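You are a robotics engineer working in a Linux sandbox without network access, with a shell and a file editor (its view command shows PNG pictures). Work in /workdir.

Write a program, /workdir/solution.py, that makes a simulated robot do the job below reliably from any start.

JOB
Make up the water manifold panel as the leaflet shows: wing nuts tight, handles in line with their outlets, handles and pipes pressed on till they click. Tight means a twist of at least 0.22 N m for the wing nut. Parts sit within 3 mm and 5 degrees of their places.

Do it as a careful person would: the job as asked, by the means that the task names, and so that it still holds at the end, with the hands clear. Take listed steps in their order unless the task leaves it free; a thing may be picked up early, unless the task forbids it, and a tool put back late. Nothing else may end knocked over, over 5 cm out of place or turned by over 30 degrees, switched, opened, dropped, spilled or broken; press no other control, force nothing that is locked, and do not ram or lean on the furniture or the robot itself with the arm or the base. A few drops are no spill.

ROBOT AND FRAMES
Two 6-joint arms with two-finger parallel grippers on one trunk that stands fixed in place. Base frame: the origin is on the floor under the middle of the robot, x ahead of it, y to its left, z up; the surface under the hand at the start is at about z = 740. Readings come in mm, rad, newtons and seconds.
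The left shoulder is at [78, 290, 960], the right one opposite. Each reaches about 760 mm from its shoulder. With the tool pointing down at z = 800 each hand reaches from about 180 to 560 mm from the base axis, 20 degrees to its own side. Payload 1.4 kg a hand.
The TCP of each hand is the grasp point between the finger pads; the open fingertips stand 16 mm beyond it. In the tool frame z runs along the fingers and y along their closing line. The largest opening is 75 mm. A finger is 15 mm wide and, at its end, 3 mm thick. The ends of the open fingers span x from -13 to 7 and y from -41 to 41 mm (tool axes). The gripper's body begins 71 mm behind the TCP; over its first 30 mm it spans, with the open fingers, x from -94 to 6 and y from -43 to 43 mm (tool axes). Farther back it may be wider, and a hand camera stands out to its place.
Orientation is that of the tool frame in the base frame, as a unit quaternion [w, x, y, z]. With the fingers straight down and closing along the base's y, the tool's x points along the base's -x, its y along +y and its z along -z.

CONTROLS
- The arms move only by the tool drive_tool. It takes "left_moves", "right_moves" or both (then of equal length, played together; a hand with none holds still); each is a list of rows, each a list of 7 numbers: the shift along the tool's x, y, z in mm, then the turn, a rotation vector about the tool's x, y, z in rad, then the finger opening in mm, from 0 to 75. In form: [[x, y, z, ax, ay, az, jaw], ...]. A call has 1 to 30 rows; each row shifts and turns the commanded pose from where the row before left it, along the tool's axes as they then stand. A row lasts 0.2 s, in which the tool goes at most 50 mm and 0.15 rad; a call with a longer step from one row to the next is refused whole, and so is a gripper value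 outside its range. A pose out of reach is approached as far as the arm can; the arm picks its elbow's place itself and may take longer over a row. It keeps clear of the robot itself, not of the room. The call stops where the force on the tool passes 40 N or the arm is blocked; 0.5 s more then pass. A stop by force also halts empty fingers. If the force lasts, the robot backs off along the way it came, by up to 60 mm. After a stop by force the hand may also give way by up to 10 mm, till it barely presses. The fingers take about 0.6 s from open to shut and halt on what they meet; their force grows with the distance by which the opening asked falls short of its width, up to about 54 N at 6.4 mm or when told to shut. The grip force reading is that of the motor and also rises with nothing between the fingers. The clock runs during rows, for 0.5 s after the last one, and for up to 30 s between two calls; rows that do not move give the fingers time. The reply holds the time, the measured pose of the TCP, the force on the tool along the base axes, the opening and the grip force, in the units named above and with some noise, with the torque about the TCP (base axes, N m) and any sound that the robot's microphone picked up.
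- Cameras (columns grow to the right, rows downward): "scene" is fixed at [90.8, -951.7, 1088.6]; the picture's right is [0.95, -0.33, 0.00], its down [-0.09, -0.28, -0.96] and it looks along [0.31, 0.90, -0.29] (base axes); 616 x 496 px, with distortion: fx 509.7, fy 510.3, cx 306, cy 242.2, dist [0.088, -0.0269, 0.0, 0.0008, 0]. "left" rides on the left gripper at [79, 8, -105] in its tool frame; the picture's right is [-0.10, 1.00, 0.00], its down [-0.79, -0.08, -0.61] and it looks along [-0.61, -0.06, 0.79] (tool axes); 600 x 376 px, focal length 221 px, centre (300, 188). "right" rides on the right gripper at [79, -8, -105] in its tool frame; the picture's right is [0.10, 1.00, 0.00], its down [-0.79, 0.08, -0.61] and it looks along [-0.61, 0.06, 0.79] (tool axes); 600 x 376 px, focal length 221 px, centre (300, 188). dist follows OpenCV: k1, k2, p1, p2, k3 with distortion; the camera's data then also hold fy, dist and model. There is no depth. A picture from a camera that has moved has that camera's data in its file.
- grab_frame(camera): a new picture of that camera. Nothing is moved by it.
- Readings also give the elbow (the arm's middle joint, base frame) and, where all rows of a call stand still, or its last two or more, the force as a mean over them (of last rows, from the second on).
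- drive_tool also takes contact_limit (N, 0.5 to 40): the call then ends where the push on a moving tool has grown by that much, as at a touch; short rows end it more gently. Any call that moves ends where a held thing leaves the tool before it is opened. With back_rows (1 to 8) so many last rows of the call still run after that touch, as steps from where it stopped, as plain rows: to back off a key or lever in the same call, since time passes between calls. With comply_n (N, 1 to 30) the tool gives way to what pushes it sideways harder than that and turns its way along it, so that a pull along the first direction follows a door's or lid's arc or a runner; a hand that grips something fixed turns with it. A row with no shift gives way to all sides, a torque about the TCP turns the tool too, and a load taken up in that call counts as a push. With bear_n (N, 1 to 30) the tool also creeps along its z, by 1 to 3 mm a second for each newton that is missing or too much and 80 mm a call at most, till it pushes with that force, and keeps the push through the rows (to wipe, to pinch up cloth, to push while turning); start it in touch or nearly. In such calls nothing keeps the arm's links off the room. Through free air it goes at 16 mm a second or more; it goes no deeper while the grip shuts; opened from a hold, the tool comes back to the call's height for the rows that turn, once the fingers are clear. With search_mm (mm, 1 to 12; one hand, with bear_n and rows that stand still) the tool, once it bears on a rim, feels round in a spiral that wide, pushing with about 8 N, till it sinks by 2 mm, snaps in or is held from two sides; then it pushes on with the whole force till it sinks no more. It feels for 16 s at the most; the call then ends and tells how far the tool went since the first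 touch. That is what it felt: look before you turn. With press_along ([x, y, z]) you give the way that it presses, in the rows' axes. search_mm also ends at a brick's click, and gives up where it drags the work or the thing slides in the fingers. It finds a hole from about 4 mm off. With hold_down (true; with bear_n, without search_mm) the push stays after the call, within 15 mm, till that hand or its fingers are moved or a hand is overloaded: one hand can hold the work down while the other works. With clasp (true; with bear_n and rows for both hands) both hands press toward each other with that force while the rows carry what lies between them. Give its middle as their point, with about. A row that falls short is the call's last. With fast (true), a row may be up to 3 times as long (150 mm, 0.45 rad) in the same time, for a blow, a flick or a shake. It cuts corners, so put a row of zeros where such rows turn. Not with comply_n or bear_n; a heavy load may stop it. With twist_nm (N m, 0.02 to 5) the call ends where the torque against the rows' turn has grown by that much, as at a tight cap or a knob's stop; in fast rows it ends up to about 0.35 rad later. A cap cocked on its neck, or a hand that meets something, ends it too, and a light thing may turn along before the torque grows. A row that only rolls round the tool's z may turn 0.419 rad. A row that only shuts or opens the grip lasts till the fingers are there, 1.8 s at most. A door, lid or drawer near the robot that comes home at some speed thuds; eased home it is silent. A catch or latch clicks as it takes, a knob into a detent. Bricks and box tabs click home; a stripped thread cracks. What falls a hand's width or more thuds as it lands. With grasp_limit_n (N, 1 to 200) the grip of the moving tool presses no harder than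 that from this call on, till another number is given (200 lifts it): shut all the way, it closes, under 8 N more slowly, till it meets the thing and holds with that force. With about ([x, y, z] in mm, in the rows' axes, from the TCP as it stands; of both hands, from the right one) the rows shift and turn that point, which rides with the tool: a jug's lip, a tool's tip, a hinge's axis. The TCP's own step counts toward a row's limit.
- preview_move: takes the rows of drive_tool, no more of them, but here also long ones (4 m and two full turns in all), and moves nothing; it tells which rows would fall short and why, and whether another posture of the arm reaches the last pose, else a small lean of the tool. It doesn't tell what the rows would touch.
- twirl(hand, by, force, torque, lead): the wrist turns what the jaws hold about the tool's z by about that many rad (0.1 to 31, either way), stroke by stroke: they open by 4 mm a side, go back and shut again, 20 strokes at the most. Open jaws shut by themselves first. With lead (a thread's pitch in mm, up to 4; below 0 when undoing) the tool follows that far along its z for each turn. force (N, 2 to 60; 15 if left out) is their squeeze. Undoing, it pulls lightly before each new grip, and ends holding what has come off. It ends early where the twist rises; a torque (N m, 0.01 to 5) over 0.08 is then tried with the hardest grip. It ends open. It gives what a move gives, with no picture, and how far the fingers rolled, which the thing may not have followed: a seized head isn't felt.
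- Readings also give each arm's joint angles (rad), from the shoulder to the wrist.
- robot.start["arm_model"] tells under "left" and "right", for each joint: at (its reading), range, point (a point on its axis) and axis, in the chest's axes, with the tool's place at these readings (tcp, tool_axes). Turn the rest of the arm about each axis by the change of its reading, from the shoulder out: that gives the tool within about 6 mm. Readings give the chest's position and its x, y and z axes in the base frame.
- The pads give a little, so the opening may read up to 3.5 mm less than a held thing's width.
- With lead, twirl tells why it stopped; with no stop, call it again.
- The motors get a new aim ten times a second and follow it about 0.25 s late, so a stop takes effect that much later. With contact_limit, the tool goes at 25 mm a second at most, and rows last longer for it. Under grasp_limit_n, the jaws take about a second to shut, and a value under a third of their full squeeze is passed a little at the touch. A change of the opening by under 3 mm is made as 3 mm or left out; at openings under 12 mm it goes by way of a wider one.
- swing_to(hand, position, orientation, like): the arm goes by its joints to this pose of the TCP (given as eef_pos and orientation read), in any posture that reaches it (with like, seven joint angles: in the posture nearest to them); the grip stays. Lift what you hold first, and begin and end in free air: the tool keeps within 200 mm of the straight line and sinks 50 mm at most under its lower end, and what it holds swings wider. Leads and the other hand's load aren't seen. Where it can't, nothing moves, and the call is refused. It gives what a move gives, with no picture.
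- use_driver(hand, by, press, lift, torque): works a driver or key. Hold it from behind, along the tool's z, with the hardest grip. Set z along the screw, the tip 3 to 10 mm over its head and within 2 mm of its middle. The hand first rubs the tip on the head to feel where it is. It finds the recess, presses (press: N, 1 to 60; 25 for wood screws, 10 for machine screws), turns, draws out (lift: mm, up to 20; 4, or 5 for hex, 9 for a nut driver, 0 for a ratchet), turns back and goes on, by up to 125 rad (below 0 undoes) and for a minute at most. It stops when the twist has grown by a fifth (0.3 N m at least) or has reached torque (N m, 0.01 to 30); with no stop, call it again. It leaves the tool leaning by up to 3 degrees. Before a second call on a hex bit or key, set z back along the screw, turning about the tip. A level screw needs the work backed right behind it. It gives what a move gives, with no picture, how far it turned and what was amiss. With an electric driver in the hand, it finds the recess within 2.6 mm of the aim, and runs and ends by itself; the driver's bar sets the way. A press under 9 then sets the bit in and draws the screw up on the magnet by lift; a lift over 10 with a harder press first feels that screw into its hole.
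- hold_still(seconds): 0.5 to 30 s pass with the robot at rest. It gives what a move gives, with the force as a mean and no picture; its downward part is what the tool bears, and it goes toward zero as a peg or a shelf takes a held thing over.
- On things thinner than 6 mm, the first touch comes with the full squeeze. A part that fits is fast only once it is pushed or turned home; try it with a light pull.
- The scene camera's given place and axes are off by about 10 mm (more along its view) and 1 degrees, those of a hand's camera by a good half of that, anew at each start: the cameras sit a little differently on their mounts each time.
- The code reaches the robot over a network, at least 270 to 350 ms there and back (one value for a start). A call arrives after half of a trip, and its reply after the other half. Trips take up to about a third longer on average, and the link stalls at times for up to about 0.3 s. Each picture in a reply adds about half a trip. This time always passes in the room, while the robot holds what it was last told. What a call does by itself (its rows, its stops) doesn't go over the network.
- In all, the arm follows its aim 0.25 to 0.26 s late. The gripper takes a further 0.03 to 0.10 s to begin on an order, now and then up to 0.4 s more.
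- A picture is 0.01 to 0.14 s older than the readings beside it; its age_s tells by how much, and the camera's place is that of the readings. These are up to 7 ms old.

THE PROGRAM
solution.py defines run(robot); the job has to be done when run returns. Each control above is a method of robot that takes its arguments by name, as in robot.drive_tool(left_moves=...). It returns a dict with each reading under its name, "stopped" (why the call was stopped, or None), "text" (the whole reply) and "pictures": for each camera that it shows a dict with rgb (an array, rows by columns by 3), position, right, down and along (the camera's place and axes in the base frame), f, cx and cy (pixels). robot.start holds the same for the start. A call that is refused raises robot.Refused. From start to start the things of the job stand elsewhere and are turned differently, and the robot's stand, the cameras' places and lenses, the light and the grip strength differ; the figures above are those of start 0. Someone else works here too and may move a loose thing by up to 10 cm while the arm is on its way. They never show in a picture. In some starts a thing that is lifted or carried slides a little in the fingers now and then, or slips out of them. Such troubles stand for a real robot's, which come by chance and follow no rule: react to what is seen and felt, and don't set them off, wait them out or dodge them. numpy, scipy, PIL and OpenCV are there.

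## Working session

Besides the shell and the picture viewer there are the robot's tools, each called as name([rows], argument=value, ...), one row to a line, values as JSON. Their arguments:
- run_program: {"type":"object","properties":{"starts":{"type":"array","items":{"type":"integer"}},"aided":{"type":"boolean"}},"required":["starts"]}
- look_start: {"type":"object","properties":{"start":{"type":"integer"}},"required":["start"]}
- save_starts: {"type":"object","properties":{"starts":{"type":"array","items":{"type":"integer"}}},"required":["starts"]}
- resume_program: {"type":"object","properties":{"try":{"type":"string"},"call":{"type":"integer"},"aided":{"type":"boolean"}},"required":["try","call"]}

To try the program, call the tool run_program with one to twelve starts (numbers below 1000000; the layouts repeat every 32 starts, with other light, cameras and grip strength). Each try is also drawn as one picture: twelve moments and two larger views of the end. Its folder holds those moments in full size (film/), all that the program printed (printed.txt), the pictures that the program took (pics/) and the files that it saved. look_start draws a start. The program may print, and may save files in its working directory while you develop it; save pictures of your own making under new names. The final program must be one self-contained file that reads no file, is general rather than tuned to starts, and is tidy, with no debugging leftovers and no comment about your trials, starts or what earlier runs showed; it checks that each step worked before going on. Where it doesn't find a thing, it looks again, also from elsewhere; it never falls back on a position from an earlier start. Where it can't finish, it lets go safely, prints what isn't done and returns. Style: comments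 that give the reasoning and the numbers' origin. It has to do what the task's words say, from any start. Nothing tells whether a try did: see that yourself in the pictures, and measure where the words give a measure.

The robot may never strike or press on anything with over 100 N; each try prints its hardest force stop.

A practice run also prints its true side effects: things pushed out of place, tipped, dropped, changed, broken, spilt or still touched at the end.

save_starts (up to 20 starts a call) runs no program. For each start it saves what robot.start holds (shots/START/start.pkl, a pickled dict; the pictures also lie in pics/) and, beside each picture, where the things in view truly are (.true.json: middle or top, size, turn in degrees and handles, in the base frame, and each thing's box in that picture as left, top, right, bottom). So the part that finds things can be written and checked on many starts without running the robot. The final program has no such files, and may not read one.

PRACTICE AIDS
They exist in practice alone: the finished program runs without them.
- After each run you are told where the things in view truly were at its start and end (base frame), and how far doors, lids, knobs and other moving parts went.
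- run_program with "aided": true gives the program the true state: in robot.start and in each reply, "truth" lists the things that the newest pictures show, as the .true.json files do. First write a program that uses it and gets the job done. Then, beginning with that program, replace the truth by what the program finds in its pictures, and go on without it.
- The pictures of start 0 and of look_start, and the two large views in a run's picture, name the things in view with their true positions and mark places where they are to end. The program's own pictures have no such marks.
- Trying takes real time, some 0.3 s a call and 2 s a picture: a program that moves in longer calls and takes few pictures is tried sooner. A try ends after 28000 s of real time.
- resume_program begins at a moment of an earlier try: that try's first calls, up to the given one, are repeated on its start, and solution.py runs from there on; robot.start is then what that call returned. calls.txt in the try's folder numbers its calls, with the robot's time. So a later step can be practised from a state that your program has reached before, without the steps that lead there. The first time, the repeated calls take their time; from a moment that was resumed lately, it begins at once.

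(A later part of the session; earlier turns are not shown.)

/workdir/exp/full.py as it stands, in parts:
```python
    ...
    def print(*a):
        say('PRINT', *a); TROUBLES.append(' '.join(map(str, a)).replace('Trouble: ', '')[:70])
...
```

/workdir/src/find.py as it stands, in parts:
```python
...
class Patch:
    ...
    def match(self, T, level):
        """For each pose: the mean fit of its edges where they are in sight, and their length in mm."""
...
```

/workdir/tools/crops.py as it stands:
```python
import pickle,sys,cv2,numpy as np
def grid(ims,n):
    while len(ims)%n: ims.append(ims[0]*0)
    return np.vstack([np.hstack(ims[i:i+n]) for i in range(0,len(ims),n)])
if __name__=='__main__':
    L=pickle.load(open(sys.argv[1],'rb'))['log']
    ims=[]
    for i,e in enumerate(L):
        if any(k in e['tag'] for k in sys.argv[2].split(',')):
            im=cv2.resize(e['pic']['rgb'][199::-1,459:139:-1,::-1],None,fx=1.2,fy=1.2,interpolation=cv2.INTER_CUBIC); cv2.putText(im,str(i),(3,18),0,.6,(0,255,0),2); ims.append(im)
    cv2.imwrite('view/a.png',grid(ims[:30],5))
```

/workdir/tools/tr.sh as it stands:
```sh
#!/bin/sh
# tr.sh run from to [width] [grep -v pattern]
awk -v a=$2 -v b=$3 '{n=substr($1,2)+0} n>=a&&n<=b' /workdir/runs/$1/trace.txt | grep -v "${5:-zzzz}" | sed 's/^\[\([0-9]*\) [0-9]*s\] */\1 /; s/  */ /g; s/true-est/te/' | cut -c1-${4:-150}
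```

run_program(starts=[28,13,24,0], aided=true)

```text
start 28: the program ran to its end; ended at 1562 s after 646 calls; force stops 0; side effects: none; picture: runs/026_start28/film.png
truly, at the start (base frame, mm): manifold panel middle [540.0, -90.0, 796.0], turned -90.0 degrees; hot manifold middle [581.0, -313.0, 779.0], turned 180.0 degrees; clamp bar middle [478.0, -420.0, 760.0], turned 0.0 degrees; cold manifold middle [581.0, 133.0, 779.0], turned 0.0 degrees; clamp bar middle [478.0, 240.0, 760.0], turned 0.0 degrees; wing nut middle [415.0, -445.0, 764.0], turned -90.0 degrees; red valve handle middle [414.0, -334.0, 763.0], turned -67.0 degrees; red pipe stub middle [665.0, -435.0, 799.0], turned -90.0 degrees; red valve handle middle [377.0, -160.0, 763.0], turned -145.0 degrees; red pipe stub middle [605.0, -435.0, 799.0], turned -90.0 degrees; red valve handle middle [364.0, -416.0, 757.0], turned -87.0 degrees; red pipe stub middle [545.0, -435.0, 799.0], turned -90.0 degrees; wing nut middle [403.0, 245.0, 761.0], turned 57.0 degrees; blue valve handle middle [412.0, 90.0, 763.0], turned -90.0 degrees; blue pipe stub middle [665.0, 255.0, 799.0], turned -90.0 degrees; blue valve handle middle [416.0, 128.0, 763.0], turned 106.0 degrees
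truly, at the end (base frame, mm): manifold panel middle [542.0, -90.0, 796.0], turned -90.0 degrees; hot manifold middle [607.0, -84.0, 803.0], turned -90.0 degrees; clamp bar middle [542.0, -182.0, 818.0], turned 90.0 degrees; cold manifold middle [476.0, -84.0, 803.0], turned 90.0 degrees; clamp bar middle [542.0, 2.0, 818.0], turned 90.0 degrees; wing nut middle [542.0, -182.0, 840.0], turned 30.0 degrees; red valve handle middle [608.0, -140.0, 820.0], turned -89.0 degrees; red pipe stub middle [665.0, -435.0, 799.0], turned -90.0 degrees; red valve handle middle [608.0, -90.0, 820.0], turned -89.0 degrees; red pipe stub middle [649.0, -90.0, 854.0], turned -31.0 degrees; red valve handle middle [608.0, -40.0, 820.0], turned -88.0 degrees; red pipe stub middle [649.0, -140.0, 854.0], turned -30.0 degrees; wing nut middle [542.0, 2.0, 840.0], turned 31.0 degrees; blue valve handle middle [475.0, -140.0, 820.0], turned -89.0 degrees; blue pipe stub middle [665.0, 255.0, 799.0], turned -90.0 degrees; blue valve handle middle [475.0, -40.0, 820.0], turned 90.0 degrees
0 troubles: Not done: 1 x red pipe not fitted, 3 x blue pipe not fitted

start 13: the program ran to its end; ended at 1494 s after 643 calls; force stops 0; side effects: none; picture: runs/026_start13/film.png
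truly, at the start (base frame, mm): manifold panel middle [538.0, -225.0, 796.0], turned -90.0 degrees; hot manifold middle [579.0, -448.0, 779.0], turned -180.0 degrees; clamp bar middle [477.0, -555.0, 760.0], turned 0.0 degrees; cold manifold middle [578.0, -2.0, 779.0], turned 0.0 degrees; clamp bar middle [475.0, 105.0, 760.0], turned 0.0 degrees; wing nut middle [516.0, -530.0, 761.0], turned 174.0 degrees; red valve handle middle [362.0, -320.0, 755.0], turned -120.0 degrees; red pipe stub middle [664.0, -570.0, 799.0], turned -90.0 degrees; red valve handle middle [418.0, -444.0, 763.0], turned 96.0 degrees; red pipe stub middle [604.0, -570.0, 799.0], turned -90.0 degrees; red valve handle middle [378.0, -481.0, 763.0], turned -76.0 degrees; red pipe stub middle [544.0, -570.0, 799.0], turned -90.0 degrees; wing nut middle [435.0, 129.0, 761.0], turned -160.0 degrees; blue valve handle middle [364.0, -247.0, 758.0], turned 82.0 degrees; blue pipe stub middle [662.0, 120.0, 799.0], turned -90.0 degrees; blue valve handle middle [376.0, -10.0, 763.0], turned -97.0 degrees
truly, at the end (base frame, mm): manifold panel middle [539.0, -225.0, 796.0], turned -90.0 degrees; hot manifold middle [605.0, -220.0, 803.0], turned -90.0 degrees; clamp bar middle [540.0, -318.0, 818.0], turned 90.0 degrees; cold manifold middle [474.0, -219.0, 803.0], turned 90.0 degrees; clamp bar middle [539.0, -134.0, 818.0], turned -91.0 degrees; wing nut middle [539.0, -317.0, 840.0], turned 150.0 degrees; red valve handle middle [606.0, -176.0, 820.0], turned 91.0 degrees; red pipe stub middle [664.0, -570.0, 799.0], turned -90.0 degrees; red valve handle middle [606.0, -276.0, 820.0], turned 91.0 degrees; red pipe stub middle [647.0, -226.0, 854.0], turned -44.0 degrees; red valve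 handle middle [606.0, -226.0, 820.0], turned -89.0 degrees; red pipe stub middle [647.0, -276.0, 854.0], turned -63.0 degrees; wing nut middle [539.0, -133.0, 840.0], turned 105.0 degrees; blue valve handle middle [472.0, -175.0, 820.0], turned 90.0 degrees; blue pipe stub middle [662.0, 120.0, 799.0], turned -90.0 degrees; blue valve handle middle [473.0, -275.0, 820.0], turned -91.0 degrees
0 troubles: Not done: 1 x red pipe not fitted, 3 x blue pipe not fitted

start 24: the program ran to its end; ended at 1224 s after 511 calls; force stops 0; side effects: none; picture: runs/026_start24/film.png
truly, at the start (base frame, mm): manifold panel middle [540.0, -190.0, 796.0], turned -90.0 degrees; hot manifold middle [581.0, -413.0, 779.0], turned 180.0 degrees; clamp bar middle [387.0, -447.0, 760.0], turned -145.0 degrees; cold manifold middle [581.0, 33.0, 779.0], turned 0.0 degrees; clamp bar middle [478.0, 140.0, 760.0], turned 0.0 degrees; wing nut middle [471.0, -562.0, 761.0], turned -107.0 degrees; red valve handle middle [357.0, -147.0, 749.0], turned 43.0 degrees; red pipe stub middle [665.0, -535.0, 799.0], turned -90.0 degrees; red valve handle middle [361.0, -541.0, 749.0], turned 21.0 degrees; red pipe stub middle [605.0, -535.0, 799.0], turned -90.0 degrees; red valve handle middle [356.0, -288.0, 748.0], turned -48.0 degrees; red pipe stub middle [545.0, -535.0, 799.0], turned -90.0 degrees; wing nut middle [413.0, 140.0, 761.0], turned -7.0 degrees; blue valve handle middle [423.0, 2.0, 763.0], turned -40.0 degrees; blue pipe stub middle [665.0, 155.0, 799.0], turned -90.0 degrees; blue valve handle middle [376.0, -58.0, 763.0], turned 11.0 degrees
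truly, at the end (base frame, mm): manifold panel middle [540.0, -190.0, 796.0], turned -90.0 degrees; hot manifold middle [605.0, -184.0, 803.0], turned -90.0 degrees; clamp bar middle [540.0, -282.0, 818.0], turned -89.0 degrees; cold manifold middle [473.0, -183.0, 803.0], turned 90.0 degrees; clamp bar middle [539.0, -98.0, 818.0], turned -90.0 degrees; wing nut middle [540.0, -282.0, 840.0], turned -21.0 degrees; red valve handle middle [357.0, -147.0, 749.0], turned 43.0 degrees; red pipe stub middle [665.0, -535.0, 799.0], turned -90.0 degrees; red valve handle middle [361.0, -538.0, 749.0], turned 27.0 degrees; red pipe stub middle [605.0, -535.0, 799.0], turned -90.0 degrees; red valve handle middle [356.0, -288.0, 748.0], turned -48.0 degrees; red pipe stub middle [545.0, -535.0, 799.0], turned -90.0 degrees; wing nut middle [471.0, 182.0, 761.0], turned -104.0 degrees; blue valve handle middle [423.0, 2.0, 763.0], turned -40.0 degrees; blue pipe stub middle [665.0, 155.0, 799.0], turned -90.0 degrees; blue valve handle middle [376.0, -58.0, 763.0], turned 11.0 degrees
12 troubles: the grip on the wing nut reads 9.2 mm; the grip on the wing nut reads 10.4 mm; the grip on the wing nut reads 0.0 mm; the grip on the wing nut reads 9.2 mm; the grip on the wing nut reads 0.0 mm; the grip on the wing nut reads 0.0 mm; the grip on the wing nut reads 9.2 mm; Not done: 3 x red pipe not fitted, 3 x blue pipe not fitted, 3 x red h

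start 0: the program ran to its end; ended at 1608 s after 700 calls; force stops 0; side effects: none; picture: runs/026_start0/film.png
truly, at the start (base frame, mm): manifold panel middle [440.0, -133.0, 796.0], turned -90.0 degrees; hot manifold middle [482.0, -356.0, 779.0], turned -180.0 degrees; clamp bar middle [379.0, -464.0, 760.0], turned 0.0 degrees; cold manifold middle [480.0, 89.0, 779.0], turned 0.0 degrees; clamp bar middle [377.0, 196.0, 760.0], turned 0.0 degrees; wing nut middle [326.0, -352.0, 761.0], turned 35.0 degrees; red valve handle middle [288.0, -493.0, 763.0], turned -154.0 degrees; red pipe stub middle [566.0, -478.0, 799.0], turned -90.0 degrees; red valve handle middle [236.0, -397.0, 749.0], turned 44.0 degrees; red pipe stub middle [506.0, -478.0, 799.0], turned -90.0 degrees; red valve handle middle [331.0, -436.0, 763.0], turned 102.0 degrees; red pipe stub middle [446.0, -478.0, 799.0], turned -90.0 degrees; wing nut middle [328.0, 210.0, 761.0], turned 30.0 degrees; blue valve handle middle [265.0, -8.0, 748.0], turned 0.0 degrees; blue pipe stub middle [564.0, 212.0, 799.0], turned -90.0 degrees; blue valve handle middle [264.0, 206.0, 748.0], turned 44.0 degrees
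truly, at the end (base frame, mm): manifold panel middle [440.0, -133.0, 796.0], turned -90.0 degrees; hot manifold middle [506.0, -128.0, 803.0], turned -90.0 degrees; clamp bar middle [440.0, -226.0, 818.0], turned 90.0 degrees; cold manifold middle [374.0, -128.0, 803.0], turned 90.0 degrees; clamp bar middle [439.0, -41.0, 818.0], turned 90.0 degrees; wing nut middle [440.0, -41.0, 840.0], turned 74.0 degrees; red valve handle middle [507.0, -84.0, 820.0], turned -91.0 degrees; red pipe stub middle [566.0, -478.0, 799.0], turned -90.0 degrees; red valve handle middle [507.0, -134.0, 820.0], turned 91.0 degrees; red pipe stub middle [548.0, -134.0, 854.0], turned -44.0 degrees; red valve handle middle [507.0, -184.0, 820.0], turned 90.0 degrees; red pipe stub middle [548.0, -184.0, 854.0], turned 90.0 degrees; wing nut middle [440.0, -225.0, 840.0], turned 165.0 degrees; blue valve handle middle [373.0, -134.0, 820.0], turned 90.0 degrees; blue pipe stub middle [564.0, 212.0, 799.0], turned -90.0 degrees; blue valve handle middle [373.0, -184.0, 820.0], turned 90.0 degrees
2 troubles: the clamp bar is not where I thought; the grip on the wing nut reads 0.0 mm; Not done: 1 x red pipe not fitted, 3 x blue pipe not fitted
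```

```bash
cd /workdir; grep -n "ROUTE\|PRINT\|STEP\|grip\|search" runs/026_start24/trace.txt | sed -n '/fit_nut/,$p' | sed 's/^[0-9]*:\[\([0-9]*\) [0-9]*s\] */\1 /; s/  */ /g' | cut -c1-140 | head -70; grep -n "PRINT" runs/026_start0/trace.txt
```

```text
218 STEP fit_nut wing nut
218 ROUTE wing nut [416. 131. 762.] tilt 91 cost 5.7 right w 37.6 d 12.5 lean [41. 50.] goal 23 [ 534. -292. 830.] 1s
225 grip [-0.1 -0. 0.8 0. 0. 0.1] 9.2
225 PRINT Trouble: the grip on the wing nut reads 9.2 mm
225 STEP fit_nut wing nut
236 search wing nut [415. 131. 762.] -> [424. 137. 762.] tilt 90 0.73
236 ROUTE wing nut [ 461. -573. 762.] tilt 90 cost 14.2 right w 37.6 d 8.0 lean [27. 60.] goal 23 [ 534. -293. 830.] 1s
245 grip [-0.4 0.1 0.4 0. 0. 0. ] 10.4
245 PRINT Trouble: the grip on the wing nut reads 10.4 mm
245 STEP fit_nut wing nut
254 search wing nut [ 459. -572. 762.] -> [ 455. -573. 762.] tilt 90 0.66
254 ROUTE wing nut [424. 137. 762.] tilt 90 cost 6.3 right w 37.6 d 12.5 lean [40. 50.] goal 23 [ 534. -293. 830.] 1s
262 grip [ 0.2 -0.6 0.3 0. -0.1 0.1] 0.0
262 PRINT Trouble: the grip on the wing nut reads 0.0 mm
262 STEP fit_nut wing nut
273 search wing nut [424. 135. 762.] -> [413. 146. 762.] tilt 90 0.73
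273 ROUTE wing nut [ 455. -573. 762.] tilt 90 cost 13.5 right w 37.6 d 10.5 lean [45. 40.] goal 16 [ 534. -294. 830.] 3s
282 grip [ 0.7 -0.6 1.5 -0.4 -0.4 0.2] 9.2
282 PRINT Trouble: the grip on the wing nut reads 9.2 mm
282 STEP fit_nut wing nut
291 search wing nut [ 455. -574. 762.] -> [ 485. -574. 764.] tilt 0 0.71
291 ROUTE wing nut [413. 146. 762.] tilt 90 cost 5.5 right w 37.6 d 12.5 lean [40. 50.] goal 23 [ 534. -294. 830.] 1s
299 grip [-0.5 1. 0.7 0.1 0. 0.3] 0.0
299 PRINT Trouble: the grip on the wing nut reads 0.0 mm
299 STEP fit_nut wing nut
310 search wing nut [412. 144. 762.] -> [404. 160. 762.] tilt 90 0.76
310 ROUTE wing nut [ 485. -574. 764.] tilt 0 cost 2.7 right w 37.6 d 8.0 lean [10. 0.] goal 23 [ 535. -295. 830.] 2s
319 grip [-1.4 0.7 -0.8 0.2 0.3 0. ] 36.4
340 STEP fit_nut wing nut
340 ROUTE wing nut [404. 159. 762.] tilt 90 cost 5.6 right w 37.6 d 12.5 lean [40. 50.] goal 3 [ 539. -111. 830.] 1s
348 grip [-1.4 -1.7 -1.3 -0.4 0.2 -0. ] 0.0
348 PRINT Trouble: the grip on the wing nut reads 0.0 mm
348 STEP fit_nut wing nut
358 search wing nut [404. 157. 762.] -> [391. 176. 765.] tilt 180 0.64
358 ROUTE wing nut [391. 176. 765.] tilt 180 cost 13.9 left w 37.6 d 12.5 lean [40. 32.] goal None [445. 108. 768.] 2s
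366 grip [-0.1 0.9 0.9 0.3 -0.1 0.1] 36.5
381 ROUTE wing nut [445. 96. 762.] tilt 89 cost 5.5 right w 37.6 d 12.5 lean [39. 50.] goal 3 [ 539. -113. 830.] 1s
391 grip [-1.1 -0.7 -0.4 -0.2 -0. 0.1] 0.0
391 PRINT Trouble: the grip on the wing nut reads 0.0 mm
391 STEP fit_nut wing nut
403 search wing nut [444. 95. 762.] -> [461. 109. 763.] tilt 90 0.78
403 ROUTE wing nut [461. 109. 763.] tilt 90 cost 5.6 right w 37.6 d 12.5 lean [40. 50.] goal 3 [ 539. -113. 830.] 1s
413 grip [-0.2 -0.9 -0.1 -0.2 0.1 0.1] 0.0
413 PRINT Trouble: the grip on the wing nut reads 0.0 mm
413 STEP fit_nut wing nut
424 search wing nut [460. 107. 762.] -> [470. 120. 762.] tilt 90 0.72
424 ROUTE wing nut [470. 120. 762.] tilt 90 cost 5.6 right w 37.6 d 12.5 lean [40. 50.] goal 3 [ 539. -113. 830.] 1s
434 grip [-0.8 -1.3 -0.7 -0.3 0.1 -0. ] 0.0
434 PRINT Trouble: the grip on the wing nut reads 0.0 mm
434 STEP fit_nut wing nut
445 search wing nut [469. 119. 762.] -> [488. 133. 761.] tilt 90 0.36
445 search wing nut [499. 136. 761.] -> [495. 133. 763.] tilt 90 0.75
451 search wing nut [495. 133. 763.] -> [495. 133. 762.] tilt 90 0.73
451 ROUTE wing nut [495. 133. 762.] tilt 90 cost 5.7 right w 37.6 d 12.5 lean [40. 50.] goal 3 [ 539. -113. 830.] 1s
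461 grip [-1. -1.2 -1. -0.2 0.1 -0.1] 0.0
461 PRINT Trouble: the grip on the wing nut reads 0.0 mm
461 STEP fit_nut wing nut
471 search wing nut [494. 131. 762.] -> [496. 157. 762.] tilt 90 0.30
471 search wing nut [483. 165. 761.] -> [480. 166. 762.] tilt 90 0.78
477 search wing nut [480. 166. 762.] -> [480. 166. 763.] tilt 90 0.74
477 ROUTE wing nut [480. 166. 763.] tilt 90 cost 6.7 right w 37.6 d 12.5 lean [42. 50.] goal 3 [ 539. -113. 830.] 1s
487 grip [-0.4 1.2 0.5 0.1 -0.1 -0.1] 9.2
487 PRINT Trouble: the grip on the wing nut reads 9.2 mm
487 STEP fit_nut wing nut
497 search wing nut [478. 163. 763.] -> [477. 169. 762.] tilt 90 0.72
497 ROUTE wing nut [477. 169. 762.] tilt 90 cost 12.4 right w 37.6 d 12.5 lean [43. 50.] goal 3 [ 539. -113. 830.] 2s
507 grip [ 0.3 0.8 1.7 0.1 -0.4 0.1] 9.2
507 PRINT Trouble: the grip on the wing nut reads 9.2 mm
507 STEP park 
509 STEP park 
111:[170 413s] PRINT Trouble: the clamp bar is not where I thought
168:[238 549s] PRINT Trouble: the grip on the wing nut reads 0.0 mm
530:[700 1659s] PRINT Not done: 1 x red pipe not fitted, 3 x blue pipe not fitted
531:[700 1659s] PRINT calls 700 secs 1659 cpu 240
```

```bash
cd /workdir; export OMP_NUM_THREADS=1; sh tools/tr.sh 026_start24 218 225; sh tools/tr.sh 026_start24 254 262;  sh tools/tr.sh 026_start24 381 391; sh tools/tr.sh 026_start24 358 366;  sh tools/tr.sh 026_start0 228 238
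```

```text
218 look 60 r pan 0.84 clabar 0.91 te [-1. -0.5 0.4] yaw 0 tilt 0
218 CHECK clamp bar [-0. 0.5 -0.3] t0.4 y0.2 te [-1. -0.5 0.4] yaw 0 tilt 0
218 MARK 05
218 STEP fit_nut wing nut
218 ROUTE wing nut [416. 131. 762.] tilt 91 cost 5.7 right w 37.6 d 12.5 lean [41. 50.] goal 23 [ 534. -292. 830.] 1s
221 look 61 r winnut 0.88 te [ 0. 1.1 -1.2] yaw 83 tilt 90
222 settle r [-0.6 -1.3 -0.2 -0.1 0.1 0. ] lead [ 1. 4. -6. 0. 1. 1.]
223 look 62 r winnut 0.88 te [ 0.1 1.1 -1.3] yaw 83 tilt 90
224 settle r [-0.1 -0. 0.8 0. 0. 0.1] lead [ 0. 3. 0. -3. 1. 1.]
225 grip [-0.1 -0. 0.8 0. 0. 0.1] 9.2
225 PRINT Trouble: the grip on the wing nut reads 9.2 mm
225 STEP fit_nut wing nut
254 look 68 r pan 0.94 winnut 0.42 
254 search wing nut [ 459. -572. 762.] -> [ 455. -573. 762.] tilt 90 0.66
254 ROUTE wing nut [424. 137. 762.] tilt 90 cost 6.3 right w 37.6 d 12.5 lean [40. 50.] goal 23 [ 534. -293. 830.] 1s
258 look 69 r winnut 0.90 te [ 0.3 -0.2 -0.8] yaw -65 tilt 90
259 settle r [-0.4 -1.9 -3. -0.3 0.1 -0.1] lead [ 1. -0. -9. 4. -3. 2.]
260 look 70 r winnut 0.86 te [ 0.2 -0.2 -0.9] yaw -65 tilt 90
261 settle r [ 0.2 -0.6 0.3 0. -0.1 0.1] lead [ 1. 3. -3. -1. -0. 5.]
262 grip [ 0.2 -0.6 0.3 0. -0.1 0.1] 0.0
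262 PRINT Trouble: the grip on the wing nut reads 0.0 mm
262 STEP fit_nut wing nut
381 look 100 l 
381 ROUTE wing nut [445. 96. 762.] tilt 89 cost 5.5 right w 37.6 d 12.5 lean [39. 50.] goal 3 [ 539. -113. 830.] 1s
387 look 101 r winnut 0.81 te [ 0.5 -1. -0.7] yaw -89 tilt 90
388 settle r [-0.3 -1.5 0.5 -0.1 -0.1 -0.1] lead [ 1. 6. -7. -0. -3. 1.]
389 look 102 r winnut 0.81 te [ 0.6 -0.8 -0.7] yaw -89 tilt 90
390 settle r [-1.1 -0.7 -0.4 -0.2 -0. 0.1] lead [-1. 3. -6. -0. -1. 3.]
391 grip [-1.1 -0.7 -0.4 -0.2 -0. 0.1] 0.0
391 PRINT Trouble: the grip on the wing nut reads 0.0 mm
391 STEP fit_nut wing nut
358 look 93 l blupip 0.27 winnut 0.16 
358 search wing nut [404. 157. 762.] -> [391. 176. 765.] tilt 180 0.64
358 ROUTE wing nut [391. 176. 765.] tilt 180 cost 13.9 left w 37.6 d 12.5 lean [40. 32.] goal None [445. 108. 768.] 2s
362 look 94 l pan 0.90 winnut 0.69 te [ 0.3 -0.8 -1.1] yaw 44 tilt 180
363 settle l [-0.8 1.1 0.8 0.2 -0.2 0.1] lead [-1. 3. -5. 0. -5. -2.]
364 look 95 l winnut 0.73 te [ 0.2 -0.9 -1.2] yaw 44 tilt 180
365 settle l [-0.1 0.9 0.9 0.3 -0.1 0.1] lead [ 0. 1. -0. -4. -5. -1.]
366 grip [-0.1 0.9 0.9 0.3 -0.1 0.1] 36.5
228 look 66 r pan 0.61 winnut 0.92 [0.5 0.2 2.2] t0.2 y0.0 te [-0.5 0.8 0. ] yaw -16 tilt 2
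231 look 67 r pan 0.74 winnut 0.98 te [-0. 0.1 0.1] yaw -16 tilt 0
231 CHECK wing nut [0. 0. 0.1] t0.6 y1.9 te [-0. 0.1 0.1] yaw -16 tilt 0
231 MARK 06
231 STEP fit_nut wing nut
231 ROUTE wing nut [336. 206. 762.] tilt 90 cost 6.0 right w 37.6 d 12.5 lean [40. 50.] goal 11 [ 442. -231. 830.] 1s
234 look 68 r winnut 0.93 te [-1.9 0.6 -1.2] yaw -60 tilt 90
235 settle r [-0.8 -2. -1.9 -0.4 0.1 0.2] lead [ 0. -2. -2. -6. -1. 5.]
236 look 69 r blupip 0.40 winnut 0.82 te [-1.8 0.6 -1.2] yaw -60 tilt 90
237 settle r [ 0.6 1. 0.4 0.1 -0.2 0.3] lead [-1. -6. 13. -8. -1. 6.]
238 grip [ 0.6 1. 0.4 0.1 -0.2 0.3] 0.0
238 PRINT Trouble: the grip on the wing nut reads 0.0 mm
238 STEP fit_nut wing nut
```

```bash
cd /workdir; export OMP_NUM_THREADS=1; python3 tools/lg.py 026_start24 "[62,70,102,95]" "z=5,crop=(230,70,370,170),n=2"
```

```text
(no output)
```

View /workdir/view/a.png

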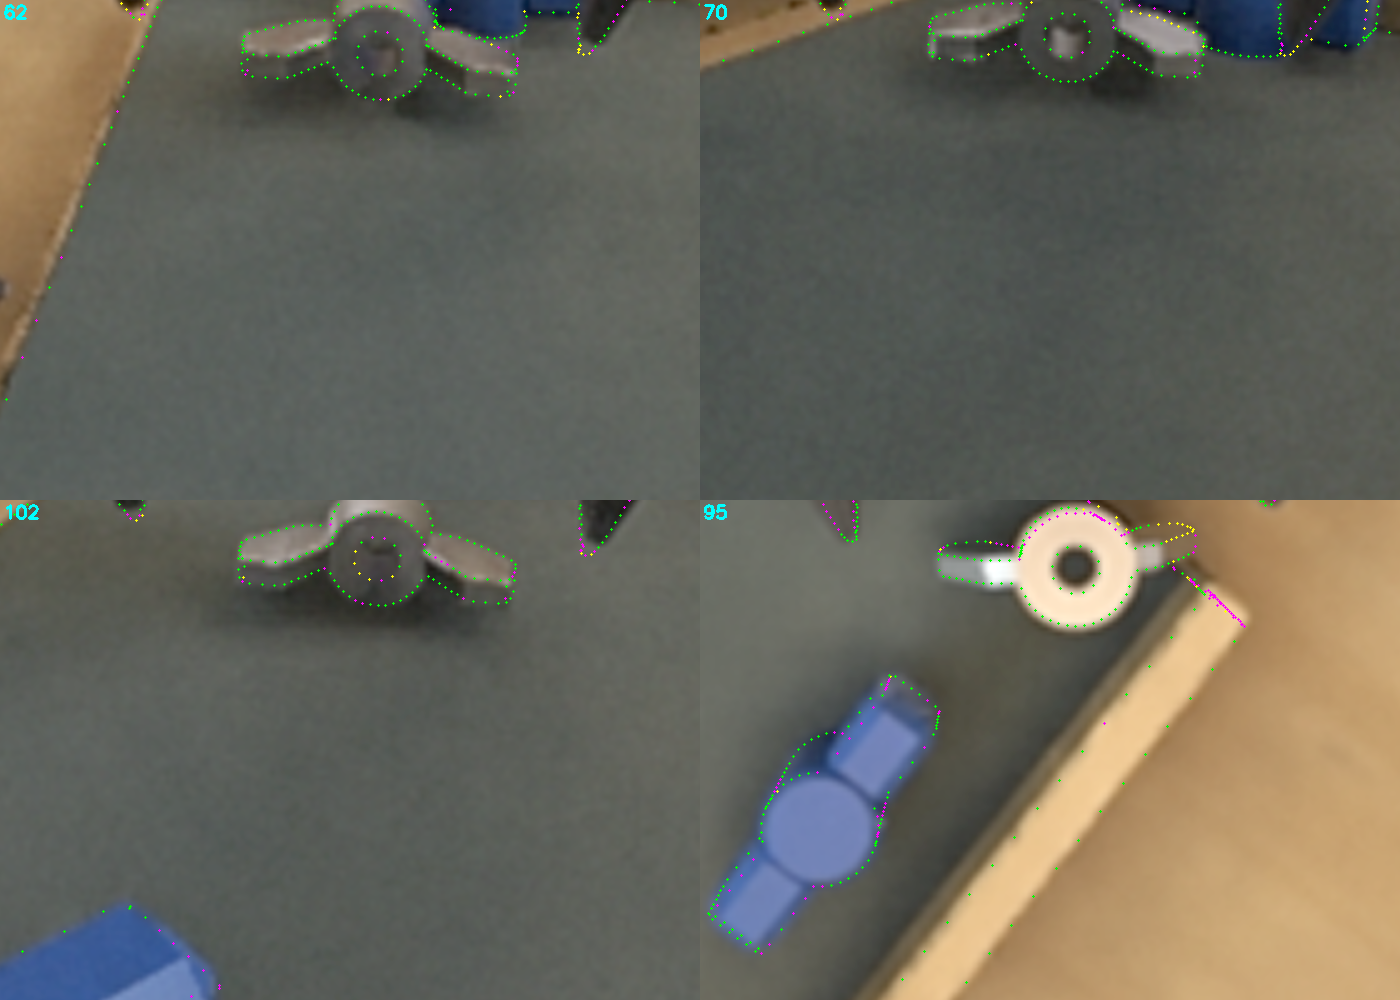

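```bash
cd /workdir; cat > tools/grips.py <<'E'
import glob,re,sys,collections
rows=[]
for f in sorted(glob.glob('runs/0[2-9]*/trace.txt')):
    r=None
    for l in open(f):
        m=re.search(r'ROUTE (\w+ \w+) \[.*?\] tilt (\d+) cost (\S+) (\w+) w (\S+) d (\S+) lean \[ *(\S+)\. +(\S+)\.\]',l)
        if m: r=m.groups()
        m=re.search(r' grip \[(.*)\] (\S+)',l)
        if m and r: rows.append((r[0].split()[1],round(int(r[1])/90)*90,float(r[4]),float(r[5]),round(int(r[6])/10)*10,-4<float(m[2])-float(r[4])<2,f.split('/')[1])); r=None
c=collections.defaultdict(list)
for r in rows: c[r[:4]].append(r[4:])
for k in sorted(c):
    if k[0] in sys.argv[1]: print(k,'ok',sorted(l for l,o,_ in c[k] if o),'BAD',sorted(l for l,o,_ in c[k] if not o))
E
python3 tools/grips.py "nut handle bar pipe manifold"
```

```text
('bar', 0, 16.0, 8.0) ok [0, 0, 0] BAD []
('bar', 0, 16.0, 11.0) ok [0, 0, 10, 10, 10, 10, 20, 20, 20, 30, 30] BAD []
('bar', 0, 16.0, 12.5) ok [30] BAD [20]
('bar', 180, 16.0, 8.0) ok [0, 0, 10, 20, 20] BAD []
('bar', 180, 16.0, 11.0) ok [0, 0, 10, 10, 10, 10, 10, 10, 10, 20, 20, 30] BAD [20, 20, 20]
('bar', 180, 16.0, 12.5) ok [] BAD [20, 20]
('handle', 0, 16.0, 7.0) ok [0, 0, 0, 0, 0, 0, 0, 0, 0, 0, 0, 0, 0, 10, 10, 10, 10, 20, 20, 30, 30, 30, 30, 30, 40, 40, 40] BAD []
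('handle', 0, 16.0, 10.0) ok [10, 10, 10, 10, 10, 10, 10, 10, 10, 10, 10, 10, 20, 20, 20, 20, 20, 30, 30, 30, 30, 30, 30, 30, 30, 30, 30, 30, 30, 30, 30, 30, 40, 40, 40, 40, 40, 40, 40] BAD [40]
('handle', 0, 39.6, 7.0) ok [0, 10] BAD []
('handle', 0, 39.6, 10.0) ok [10] BAD []
('handle', 0, 39.6, 12.0) ok [40] BAD []
('handle', 90, 17.0, 10.0) ok [10, 30] BAD []
('handle', 90, 39.6, 7.0) ok [40] BAD []
('handle', 90, 39.6, 10.0) ok [0, 0, 10, 30, 30] BAD [10]
('handle', 90, 39.6, 12.0) ok [0, 0, 20, 20, 40, 40] BAD []
('handle', 180, 16.0, 10.0) ok [10, 10] BAD []
('handle', 180, 39.6, 10.0) ok [30, 40] BAD []
('manifold', 0, 20.3, 8.0) ok [0, 0, 0, 0, 0, 10, 10, 10, 10, 10, 10, 10, 10, 10, 30, 40] BAD []
('manifold', 0, 30.4, 8.0) ok [10, 10, 10, 10, 10, 10, 10, 10, 10, 20, 20, 20, 20, 20, 20, 30, 40, 40] BAD []
('nut', 0, 14.8, 11.0) ok [40] BAD []
('nut', 0, 37.6, 8.0) ok [0, 0, 10, 20, 30] BAD []
('nut', 90, 37.6, 8.0) ok [20, 20, 20, 30] BAD [30]
('nut', 90, 37.6, 10.5) ok [20, 20, 30, 30, 30, 30] BAD [40]
('nut', 90, 37.6, 12.5) ok [10, 30, 40, 40, 40, 40, 40] BAD [40, 40, 40, 40, 40, 40, 40, 40, 40, 40, 40]
('nut', 180, 37.6, 12.5) ok [40] BAD []
('pipe', 0, 16.0, 0.0) ok [0, 0, 0, 10, 10, 20, 20, 20, 20, 20, 30, 30, 30, 40] BAD []
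('pipe', 0, 16.0, 9.0) ok [0, 20, 30, 40, 40, 50] BAD []
```

```bash
cd /workdir; cat > tools/summ.py <<'E'
import glob,re,sys
for d in sorted(glob.glob('runs/%s*'%sys.argv[1])):
    print(d); cur=None
    def out():
        if cur and cur['route']: print(' ',cur['n'],cur['name'],'|'.join(cur['route']),'downs',cur['down'],'push',cur['push'],*cur['end'],'%ds'%(t-cur['t']))
    for l in open(d+'/trace.txt'):
        m=re.match(r'\[(\d+) (\d+)s\] (.*)',l)
        if not m: continue
        n,t,s=int(m[1]),int(m[2]),m[3]
        if s.startswith('STEP'): out(); cur=dict(n=n,t=t,name=''.join(w[:3] for w in s.split()[2:]),route=[],down=0,push='',end=[])
        elif s.startswith('ROUTE'):
            r=re.search(r'tilt (\d+) cost (\S+) (\w)\w+ w (\d+)\S+ d (\d+)\S* lean \[ *(\S+)\. +(\S+)\.\]',s); cur['route'].append('t%s c%s %s w%s d%s %s>%s'%r.groups())
        elif s.startswith(' down') and ' t' in s: cur['down']+=1
        elif s.startswith(' press'):
            r=re.search(r'push (\S+) F \[(.*)\]',s); F=eval(r[2]); cur['push']='%s/F%.0f,%.0f'%(r[1],F[2],(F[0]**2+F[1]**2)**.5)
        elif s.startswith(('HOME','SEEN')): cur['end'].append(re.sub(r'.*(y\S+) (?:true-est.*yaw (\S+) .*|true\?)',r'\1(\2)',s)[:14])
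        elif s.startswith('PRINT') and cur: cur['end'].append(s[6:70])
    out()
E
python3 tools/summ.py 026_start28;python3 tools/summ.py 026_start13;python3 tools/summ.py 026_start0
```

```text
runs/026_start28
  77 hotman t0 c2.9 r w30 d8 14>14 downs 7 push  159s
  132 colman t0 c7.8 r w30 d8 42>41 downs 5 push  129s
  165 clabar t179 c2.6 r w1 d11 10>10 downs 9 push  126s
  212 clabar t179 c3.7 l w1 d11 20>20 downs 4 push  98s
  249 winnut t0 c1.6 r w37 d8 0>0 downs 2 push  62s
  276 winnut t90 c9.4 l w37 d8 20>70 downs 2 push  72s
  304 redhan t0 c3.8 r w16 d10 30>30 downs 2 push 28/F26,5 y-0.4(1) y1.5(1) 139s
  349 redhan t0 c5.6 r w16 d10 40>40 downs 4 push 21/F23,7 y0.8(1) y0.4(1) 138s
  392 redhan t26 c10.8 r w16 d7 16>10|t1 c5.9 r w16 d10 41>40 downs 2 push 21/F23,2 y-0.7(2) y2.8(2) 137s
  446 bluhan t0 c3.4 l w16 d10 30>30 downs 2 push 21/F22,2 y2.5(0) y-1.8(0) 110s
  487 bluhan t0 c5.3 l w16 d10 40>40 downs 2 push 28/F25,4 y1.9() y3.5() 137s
  532 bluhan t1 c2.2 r w16 d10 21>20 downs 2 push 21/F23,4 y-0.0(1) y-0.1(1) 99s
  568 redpip t0 c6.1 r w1 d9 40>40 downs 3 push 21/F22,0 y-3.6(60) 109s
  601 redpip t3 c7.4 r w1 d9 47>50 downs 2 push 21/F21,2 y2.0(59) 125s
runs/026_start13
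  77 hotman t1 c2.5 r w30 d8 15>14 downs 5 push  122s
  116 colman t1 c6.4 r w30 d8 31>31 downs 3 push  70s
  142 clabar t1 c2.5 r w1 d11 11>10 downs 5 push  83s
  173 clabar t0 c5.2 r w1 d11 30>30 downs 4 push  90s
  210 winnut t91 c5.8 r w37 d10 31>60 downs 18 push  180s
  263 winnut t89 c10.5 l w37 d12 39>32|t0 c2.2 r w37 d8 20>20 downs 2 push  123s
  315 redhan t0 c3.4 r w16 d10 30>30 downs 3 push 21/F23,3 y-0.1(1) y0.7(1) 115s
  352 redhan t0 c3.4 r w16 d10 30>30 downs 4 push 28/F27,5 y-1.0(1) y-0.3(1) 135s
  397 redhan t27 c9.6 r w16 d7 16>20|t1 c3.6 r w16 d10 29>30 downs 2 push 28/F26,6 y-0.8(1) y1.0(1) 165s
  456 bluhan t1 c0.9 r w16 d7 1>0 downs 2 push 21/F21,2 y-2.4(-1) y-1.2(-1) 102s
  493 bluhan t1 c2.2 r w16 d10 10>10 downs 2 push 21/F24,1 y0.7() y-2.1() 102s
  528 bluhan t37 c3.0 r w16 d7 37>0 downs 2 push 21/F22,1 y4.4(0) y0.4(0) 87s
  564 redpip t0 c5.5 r w1 d0 40>40 downs 2 push 21/F24,6 y-1.3(27) 104s
  599 redpip t2 c6.5 r w1 d9 38>40 downs 2 push 14/F11,3 y0.4(46) 105s
runs/026_start0
  76 hotman t0 c1.1 r w20 d8 10>10 downs 4 push  85s
  103 colman t1 c2.4 r w30 d8 15>14 downs 4 push  83s
  131 clabar t1 c2.8 l w1 d11 9>10 downs 5 push  83s
  166 clabar t0 c2.1 r w1 d11 0>0 downs 0 push  Trouble: the clamp bar is not where I thought 9s
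  170 clabar t0 c1.9 r w1 d8 0>0 downs 4 push  77s
  208 winnut t89 c9.6 r w37 d10 19>70 downs 2 push  47s
  231 winnut t90 c6.0 r w37 d12 40>50 downs 0 push  Trouble: the grip on the wing nut reads 0.0 mm 12s
  238 winnut t90 c5.6 r w37 d12 40>50 downs 3 push  119s
  297 redhan t0 c1.3 r w16 d10 10>10 downs 2 push 21/F22,2 y-0.8(0) y-0.2(0) 83s
  331 redhan t179 c22.8 r w16 d10 10>10|t179 c17.3 r w39 d10 40>35|t88 c9.6 r w39 d10 28>42|t0 c1.5 r w16 d10 10>10 downs 3 push 28/F28,1 y-0.8(1) y-0.3(1) 216s
  420 redhan t0 c2.0 r w16 d10 20>20 downs 2 push 21/F22,3 y0.1(-1) y0.7(-1) 90s
  457 bluhan t87 c15.7 l w39 d10 6>3|t88 c8.2 l w39 d10 28>42|t1 c0.8 r w16 d7 1>0 downs 2 push 21/F20,2 y4.1(0) y1.3(0) 180s
  531 bluhan t87 c15.4 r w39 d12 5>3|t87 c7.9 r w39 d7 37>32|t0 c0.7 r w16 d7 0>0 downs 2 push 21/F22,1 y2.1(0) y1.2(0) 160s
  601 bluhan t1 c1.4 r w16 d10 11>10 downs 2 push 21/F22,1 y0.2() y-0.3() 87s
  636 redpip t0 c2.0 r w1 d0 20>20 downs 2 push 14/F15,2 y0.0(0) 81s
  665 redpip t0 c2.2 r w1 d0 20>20 downs 2 push 21/F21,1 y0.6(46) 89s
```

```bash
cd /workdir; sh tools/tr.sh 026_start13 218 262 120 "settle" | head -50; sh tools/tr.sh 026_start0 166 176
```

```text
219 look 61 r winnut 0.87 te [ 0.3 -2.8 -0.9] yaw -90 tilt 91
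222 look 62 r pan 0.81 winnut 0.88 [ 1.9 2.7 35.2] t0.9 y0.1 te [ 1.1 2.2 -3. ] yaw 59 tilt 2
224 look 63 r pan 0.78 winnut 0.89 [-1.3 0.4 16.9] t0.3 y-0.2 te [ 0.3 1.6 -3.8] yaw 59 tilt 1
227 look 64 r pan 0.82 winnut 0.91 [ 0.4 0.4 13.3] t0.4 y-0.1 te [ 0.6 1.6 -3.1] yaw 59 tilt 1
228 down [ 0.1 1.1 10.9] t1.2 y0.1 push 0 F [0.7, -1.5, 0.7] 
229 down [ 0.8 1.2 12.1] t1.2 y0.0 push 3 F [-2.8, 1.6, 2.0] 
230 down [ 0.5 0.8 12.7] t1.0 y0.1 push 6 F [-3.3, 3.6, 4.6] 
232 down [-0.8 0.7 13. ] t0.3 y-0.0 push 0 F [-3.2, 1.4, -1.6] 
233 look 65 r pan 0.77 winnut 0.91 [-1. 1.4 13.3] t0.4 y-0.0 te [ 0.9 1.6 -3.1] yaw 60 tilt 0
235 down [ 1.3 1.5 10.4] t1.9 y0.2 push 0 F [-2.0, 0.5, 1.1] 
236 down [ 1.3 1.6 11.8] t1.0 y0.0 push 3 F [-2.6, 2.3, 2.2] 
237 down [ 1. 0.8 12.5] t1.3 y-0.1 push 6 F [1.6, -1.2, 3.5] 
239 down [-0.8 1.1 13.6] t0.2 y0.1 push 0 F [2.8, -2.7, -0.9] 
240 look 66 r pan 0.82 winnut 0.90 [-0.6 1.3 14.3] t0.1 y0.1 te [ 0.6 1.7 -3.1] yaw 60 tilt 1
242 down [ 1.4 1. 10.2] t1.5 y0.2 push 0 F [-5.1, 4.3, 2.7] 
243 down [ 0.9 -0.1 11.8] t1.3 y0.1 push 3 F [-0.4, -0.3, 2.4] 
244 down [ 1.2 0.8 12.8] t1.4 y0.1 push 6 F [-1.1, 1.1, 4.3] 
246 down [-1.6 -0.6 13.8] t0.1 y0.0 push 0 F [3.3, -4.0, -2.0] 
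247 look 67 r pan 0.80 winnut 0.91 [-2.5 1.2 13.4] t0.5 y0.2 te [ 0.4 1.9 -3.2] yaw 60 tilt 0
251 down [ 2.4 1.3 10.2] t1.5 y0.1 push 0 F [-0.3, 1.0, 1.9] 
252 down [ 1.5 1.4 11.8] t1.4 y0.0 push 3 F [-1.3, 2.8, 3.4] 
253 down [ 1.5 2. 12.5] t1.4 y0.1 push 6 F [-0.5, 1.4, 3.8] 
255 down [-0.8 0.3 12.3] t0.3 y-0.1 push 0 F [-3.0, 1.6, -1.1] 
256 look 68 r pan 0.82 winnut 0.92 [-0.9 1.5 12.9] t0.5 y0.1 te [ 0.9 1.5 -2.7] yaw 60 tilt 1
258 down [-0.6 -1.1 5.1] t0.4 y-0.1 push 0 F [-2.8, 2.2, -0.1] 
259 down [-0.5 -0.4 2.4] t0.3 y-0.1 push 0 F [1.6, 0.0, 1.4] 
260 look 69 r pan 0.82 winnut 0.89 [-0.4 -1.8 3.2] t0.3 y-0.3 te [ 0.4 1.8 -3.1] yaw 60 tilt 0
166 look 46 r pan 0.82 clabar 0.84 te [-0.6 -0.5 -0.2] yaw 0 tilt 0
166 MARK 04
166 STEP fit_bar clamp bar
166 ROUTE clamp bar [ 378. -468. 760.] tilt 0 cost 2.1 right w 16 d 11.0 lean [0. 0.] goal 0 [ 443. -230. 812.] 1s
170 look 47 r clabar 0.25 true?
170 PRINT Trouble: the clamp bar is not where I thought
170 STEP fit_bar clamp bar
174 look 48 r clabar 0.28 
```

```bash
cd /workdir; grep BAD view/cover1.txt | sed 's/  */ /g; s/\. / /g; s/\.\]/]/g' | cut -c1-110; awk '{print $4,$5}' view/cover1.txt | sort | uniq -c
```

```text
18 BAD 26 clamp bar tray [ -38 -290 8] panel [ -39 -289 -10] tilt 90 8s
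41 BAD 10 clamp bar tray [ -85 -309 8] panel [ -83 -309 -10] tilt 90 8s
58 BAD 4 hot manifold tray [ 43 -174 44] panel [ 44 -173 26] tilt 26 H8r35>30 (aside) 8s
85 BAD 29 wing nut tray [-177 -278 -7] panel [-178 -276 -25] tilt 122 2s
107 BAD 10 blue handle tray [-114 -29 44] panel [-115 -29 26] tilt 90 3s
123 BAD 12 clamp bar tray [-75 247 8] panel [-72 250 -10] tilt 90 6s
125 BAD 17 clamp bar tray [-90 245 8] panel [-93 246 -10] tilt 90 9s
131 BAD 23 clamp bar tray [ -45 -247 8] panel [ -44 -246 -10] tilt 90 6s
132 BAD 8 clamp bar tray [ -46 -365 16] panel [ -46 -365 -2] tilt 96 5s
135 BAD 5 clamp bar tray [-25 230 8] panel [ 26 -243 -10] tilt 90 10s
140 BAD 11 red pipe tray [ 115 -317 8] panel [ 114 -317 -10] tilt 90 8s
146 BAD 8 red pipe tray [ 62 -375 8] panel [ 61 -374 -10] tilt 90 7s
150 BAD 12 clamp bar tray [ -9 228 8] panel [ -6 230 -10] tilt 90 4s
157 BAD 10 blue pipe tray [101 316 8] panel [ 97 318 -10] tilt 90 6s
163 BAD 13 clamp bar tray [-82 320 15] panel [-81 321 -3] tilt 93 3s
165 BAD 18 clamp bar tray [ -71 -304 8] panel [ -71 -303 -10] tilt 90 7s
167 BAD 12 clamp bar tray [ -34 -262 8] panel [ -36 -260 -10] tilt 90 4s
169 BAD 18 clamp bar tray [-30 208 8] panel [-30 209 -10] tilt 90 7s
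170 BAD 30 clamp bar tray [ -5 255 8] panel [ -4 256 -10] tilt 90 8s
171 BAD 16 clamp bar tray [ -86 -215 8] panel [ -87 -213 -10] tilt 90 6s
184 BAD 3 clamp bar tray [-29 297 8] panel [-29 298 -10] tilt 90 6s
203 BAD 25 clamp bar tray [ 4 -258 8] panel [ 5 -257 -10] tilt 90 4s
214 BAD 1 clamp bar tray [ 26 -267 8] panel [ 26 -266 -10] tilt 90 5s
219 BAD 19 red pipe tray [ 99 -314 8] panel [ 163 -315 -10] tilt 90 6s
223 BAD 13 clamp bar tray [-88 296 8] panel [-87 297 -10] tilt 90 4s
235 BAD 1 clamp bar tray [-62 249 8] panel [-58 251 -10] tilt 90 6s
238 BAD 16 blue handle tray [-174 47 -5] panel [-173 50 -23] tilt 0 3s
241 BAD 5 hot manifold tray [ 61 -113 47] panel [-32 106 29] tilt 8 4s
252 BAD 28 wing nut tray [ -39 -301 10] panel [ -39 -300 -8] tilt 180 2s
253 BAD 18 blue handle tray [ 95 333 9] panel [ 95 334 -9] tilt 180 4s
260 BAD 17 cold manifold tray [ 54 158 35] panel [ 51 159 17] tilt 9 5s
268 BAD 6 clamp bar tray [-71 325 8] panel [-74 325 -10] tilt 90 12s
269 BAD 4 wing nut tray [ 53 -372 7] panel [ 54 -371 -11] tilt 121 3s
270 BAD 20 clamp bar tray [-96 283 8] panel [-92 285 -10] tilt 90 6s
278 BAD 11 hot manifold tray [ 33 -134 51] panel [ 34 -134 33] tilt 19 6s
299 BAD 21 red pipe tray [ 104 -317 8] panel [ 104 -316 -10] tilt 90 7s
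305 BAD 23 clamp bar tray [-13 262 8] panel [-16 263 -10] tilt 90 9s
318 BAD 23 clamp bar tray [ -92 -216 8] panel [ -91 -216 -10] tilt 90 5s
323 BAD 4 clamp bar tray [-20 278 8] panel [-18 279 -10] tilt 90 5s
329 BAD 31 clamp bar tray [-17 313 8] panel [-17 314 -10] tilt 90 4s
333 BAD 1 clamp bar tray [-42 300 8] panel [-37 301 -10] tilt 90 4s
348 BAD 1 hot manifold tray [ 102 -199 34] panel [ 102 -199 16] tilt 14 5s
350 BAD 21 blue handle tray [-86 72 26] panel [-86 73 8] tilt 90 3s
363 BAD 4 wing nut tray [ -28 -350 10] panel [ -27 -349 -8] tilt 74 2s
369 BAD 3 blue handle tray [-66 27 26] panel [-66 28 8] tilt 90 3s
372 BAD 24 blue pipe tray [181 323 3] panel [181 324 -15] tilt 78 6s
373 BAD 5 cold manifold tray [ 61 179 34] panel [ -55 -186 16] tilt 14 3s
378 BAD 26 clamp bar tray [-21 309 8] panel [-22 310 -10] tilt 90 5s
379 BAD 9 cold manifold tray [ 63 205 34] panel [ 63 206 16] tilt 7 4s
386 BAD 30 clamp bar tray [-85 213 8] panel [-85 214 -10] tilt 90 9s
     38 blue handle
     63 blue pipe
     58 clamp bar
     22 cold manifold
     28 hot manifold
     55 red handle
     60 red pipe
     75 wing nut
```

```bash
cd /workdir; for f in runs/02*/trace.txt; do grep -H -A40 "slipped out" $f | grep "slipped\|ROUTE\|search" | head -4 | sed 's/runs.//; s/.trace.txt//; s/  */ /g' | cut -c1-140; done; grep -h "not where" runs/02[3-6]*/trace.txt | sed 's/.*Trouble: //' | sort | uniq -c;  sed -n 174,182p /dev/null; sh tools/tr.sh 026_start0 174 186 | grep "search\|ROUTE"; grep -B2 -A6 "no way to grip" runs/025_start5/trace.txt | head -30 | cut -c1-150
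```

```text
020_start2:[90 268s] PRINT Trying again: the hot manifold slipped out of the fingers
020_start2-[98 280s] search hot manifold [ 469. -500. 762.] -> [ 457. -526. 779.] tilt 0 0.58
020_start2-[98 281s] ROUTE hot manifold [ 457. -526. 779.] tilt 0 cost 1.8 right w 20.3 d 8 lean [0. 0.] goal 0 [ 397. -257. 797.] 1s
020_start2-[103 292s] ROUTE hot manifold [ 457. -526. 779.] tilt 4 cost 2.1 right w 20.3 d 8 lean [4. 0.] goal 0 [ 397. -257. 797.] 1s
023_start16:[163 577s] PRINT Trouble: the clamp bar slipped out of the fingers
023_start16-[168 587s] search clamp bar [ 389. -402. 762.] -> [ 398. -417. 769.] tilt 82 0.27
023_start16-[168 588s] search clamp bar [ 357. -453. 762.] -> [ 355. -464. 773.] tilt 90 0.71
023_start16-[172 599s] search clamp bar [ 355. -464. 773.] -> [ 356. -466. 771.] tilt 86 0.60
      1 the blue handle is not where I thought
      1 the clamp bar is not where I thought
      2 the red handle is not where I thought
177 search clamp bar [ 378. -469. 760.] -> [ 414. -461. 760.] tilt 180 0.42
177 search clamp bar [ 407. -418. 762.] -> [ 412. -414. 760.] tilt 0 0.74
183 search clamp bar [ 412. -414. 760.] -> [ 412. -413. 760.] tilt 0 0.68
183 ROUTE clamp bar [ 412. -413. 760.] tilt 0 cost 1.9 right w 16 d 8.0 lean [0. 0.] goal 0 [ 442. -230. 812.] 1s
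[192 528s]  look 54 r pan 0.83 
[192 531s]  search clamp bar [ 489. -558.  762.] -> [ 488. -560.  760.] tilt 0 0.66
[192 538s] PRINT Trouble: I find no way to grip the clamp bar and put it in place
[192 538s] STEP fit_bar clamp bar
[196 545s]  look 55 r pan 0.81 
[199 549s]  look 56 r  
[199 550s]  search clamp bar [ 488. -560.  760.] -> [ 489. -560.  760.] tilt 180 0.68
[199 556s] PRINT Trouble: I find no way to grip the clamp bar and put it in place
[199 556s] STEP fit_bar clamp bar
[202 563s]  look 57 r  
[205 566s]  look 58 r  
[205 568s]  search clamp bar [ 489. -560.  760.] -> [ 489. -561.  760.] tilt 0 0.71
[205 575s] PRINT Trouble: I find no way to grip the clamp bar and put it in place
[205 575s] STEP fit_bar clamp bar
[208 582s]  look 59 r  
[211 586s]  look 60 r  
[211 587s]  search clamp bar [ 489. -561.  760.] -> [ 488. -561.  760.] tilt 180 0.82
[211 595s] PRINT Trouble: I find no way to grip the clamp bar and put it in place
[211 595s] STEP fit_bar clamp bar
[214 600s]  look 61 r pan 0.85 
[217 604s]  look 62 r  
[217 605s]  search clamp bar [ 488. -561.  760.] -> [ 488. -560.  760.] tilt 180 0.76
[217 612s] PRINT Trouble: I find no way to grip the clamp bar and put it in place
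[217 612s] STEP fit_bar clamp bar
[220 619s]  look 63 r  
[223 623s]  look 64 r pan 0.82 
[223 624s]  search clamp bar [ 488. -560.  760.] -> [ 489. -560.  760.] tilt 180 0.70
[223 631s] PRINT Trouble: I find no way to grip the clamp bar and put it in place
[223 631s] STEP fit_bar clamp bar
[226 637s]  look 65 r pan 0.81 
```

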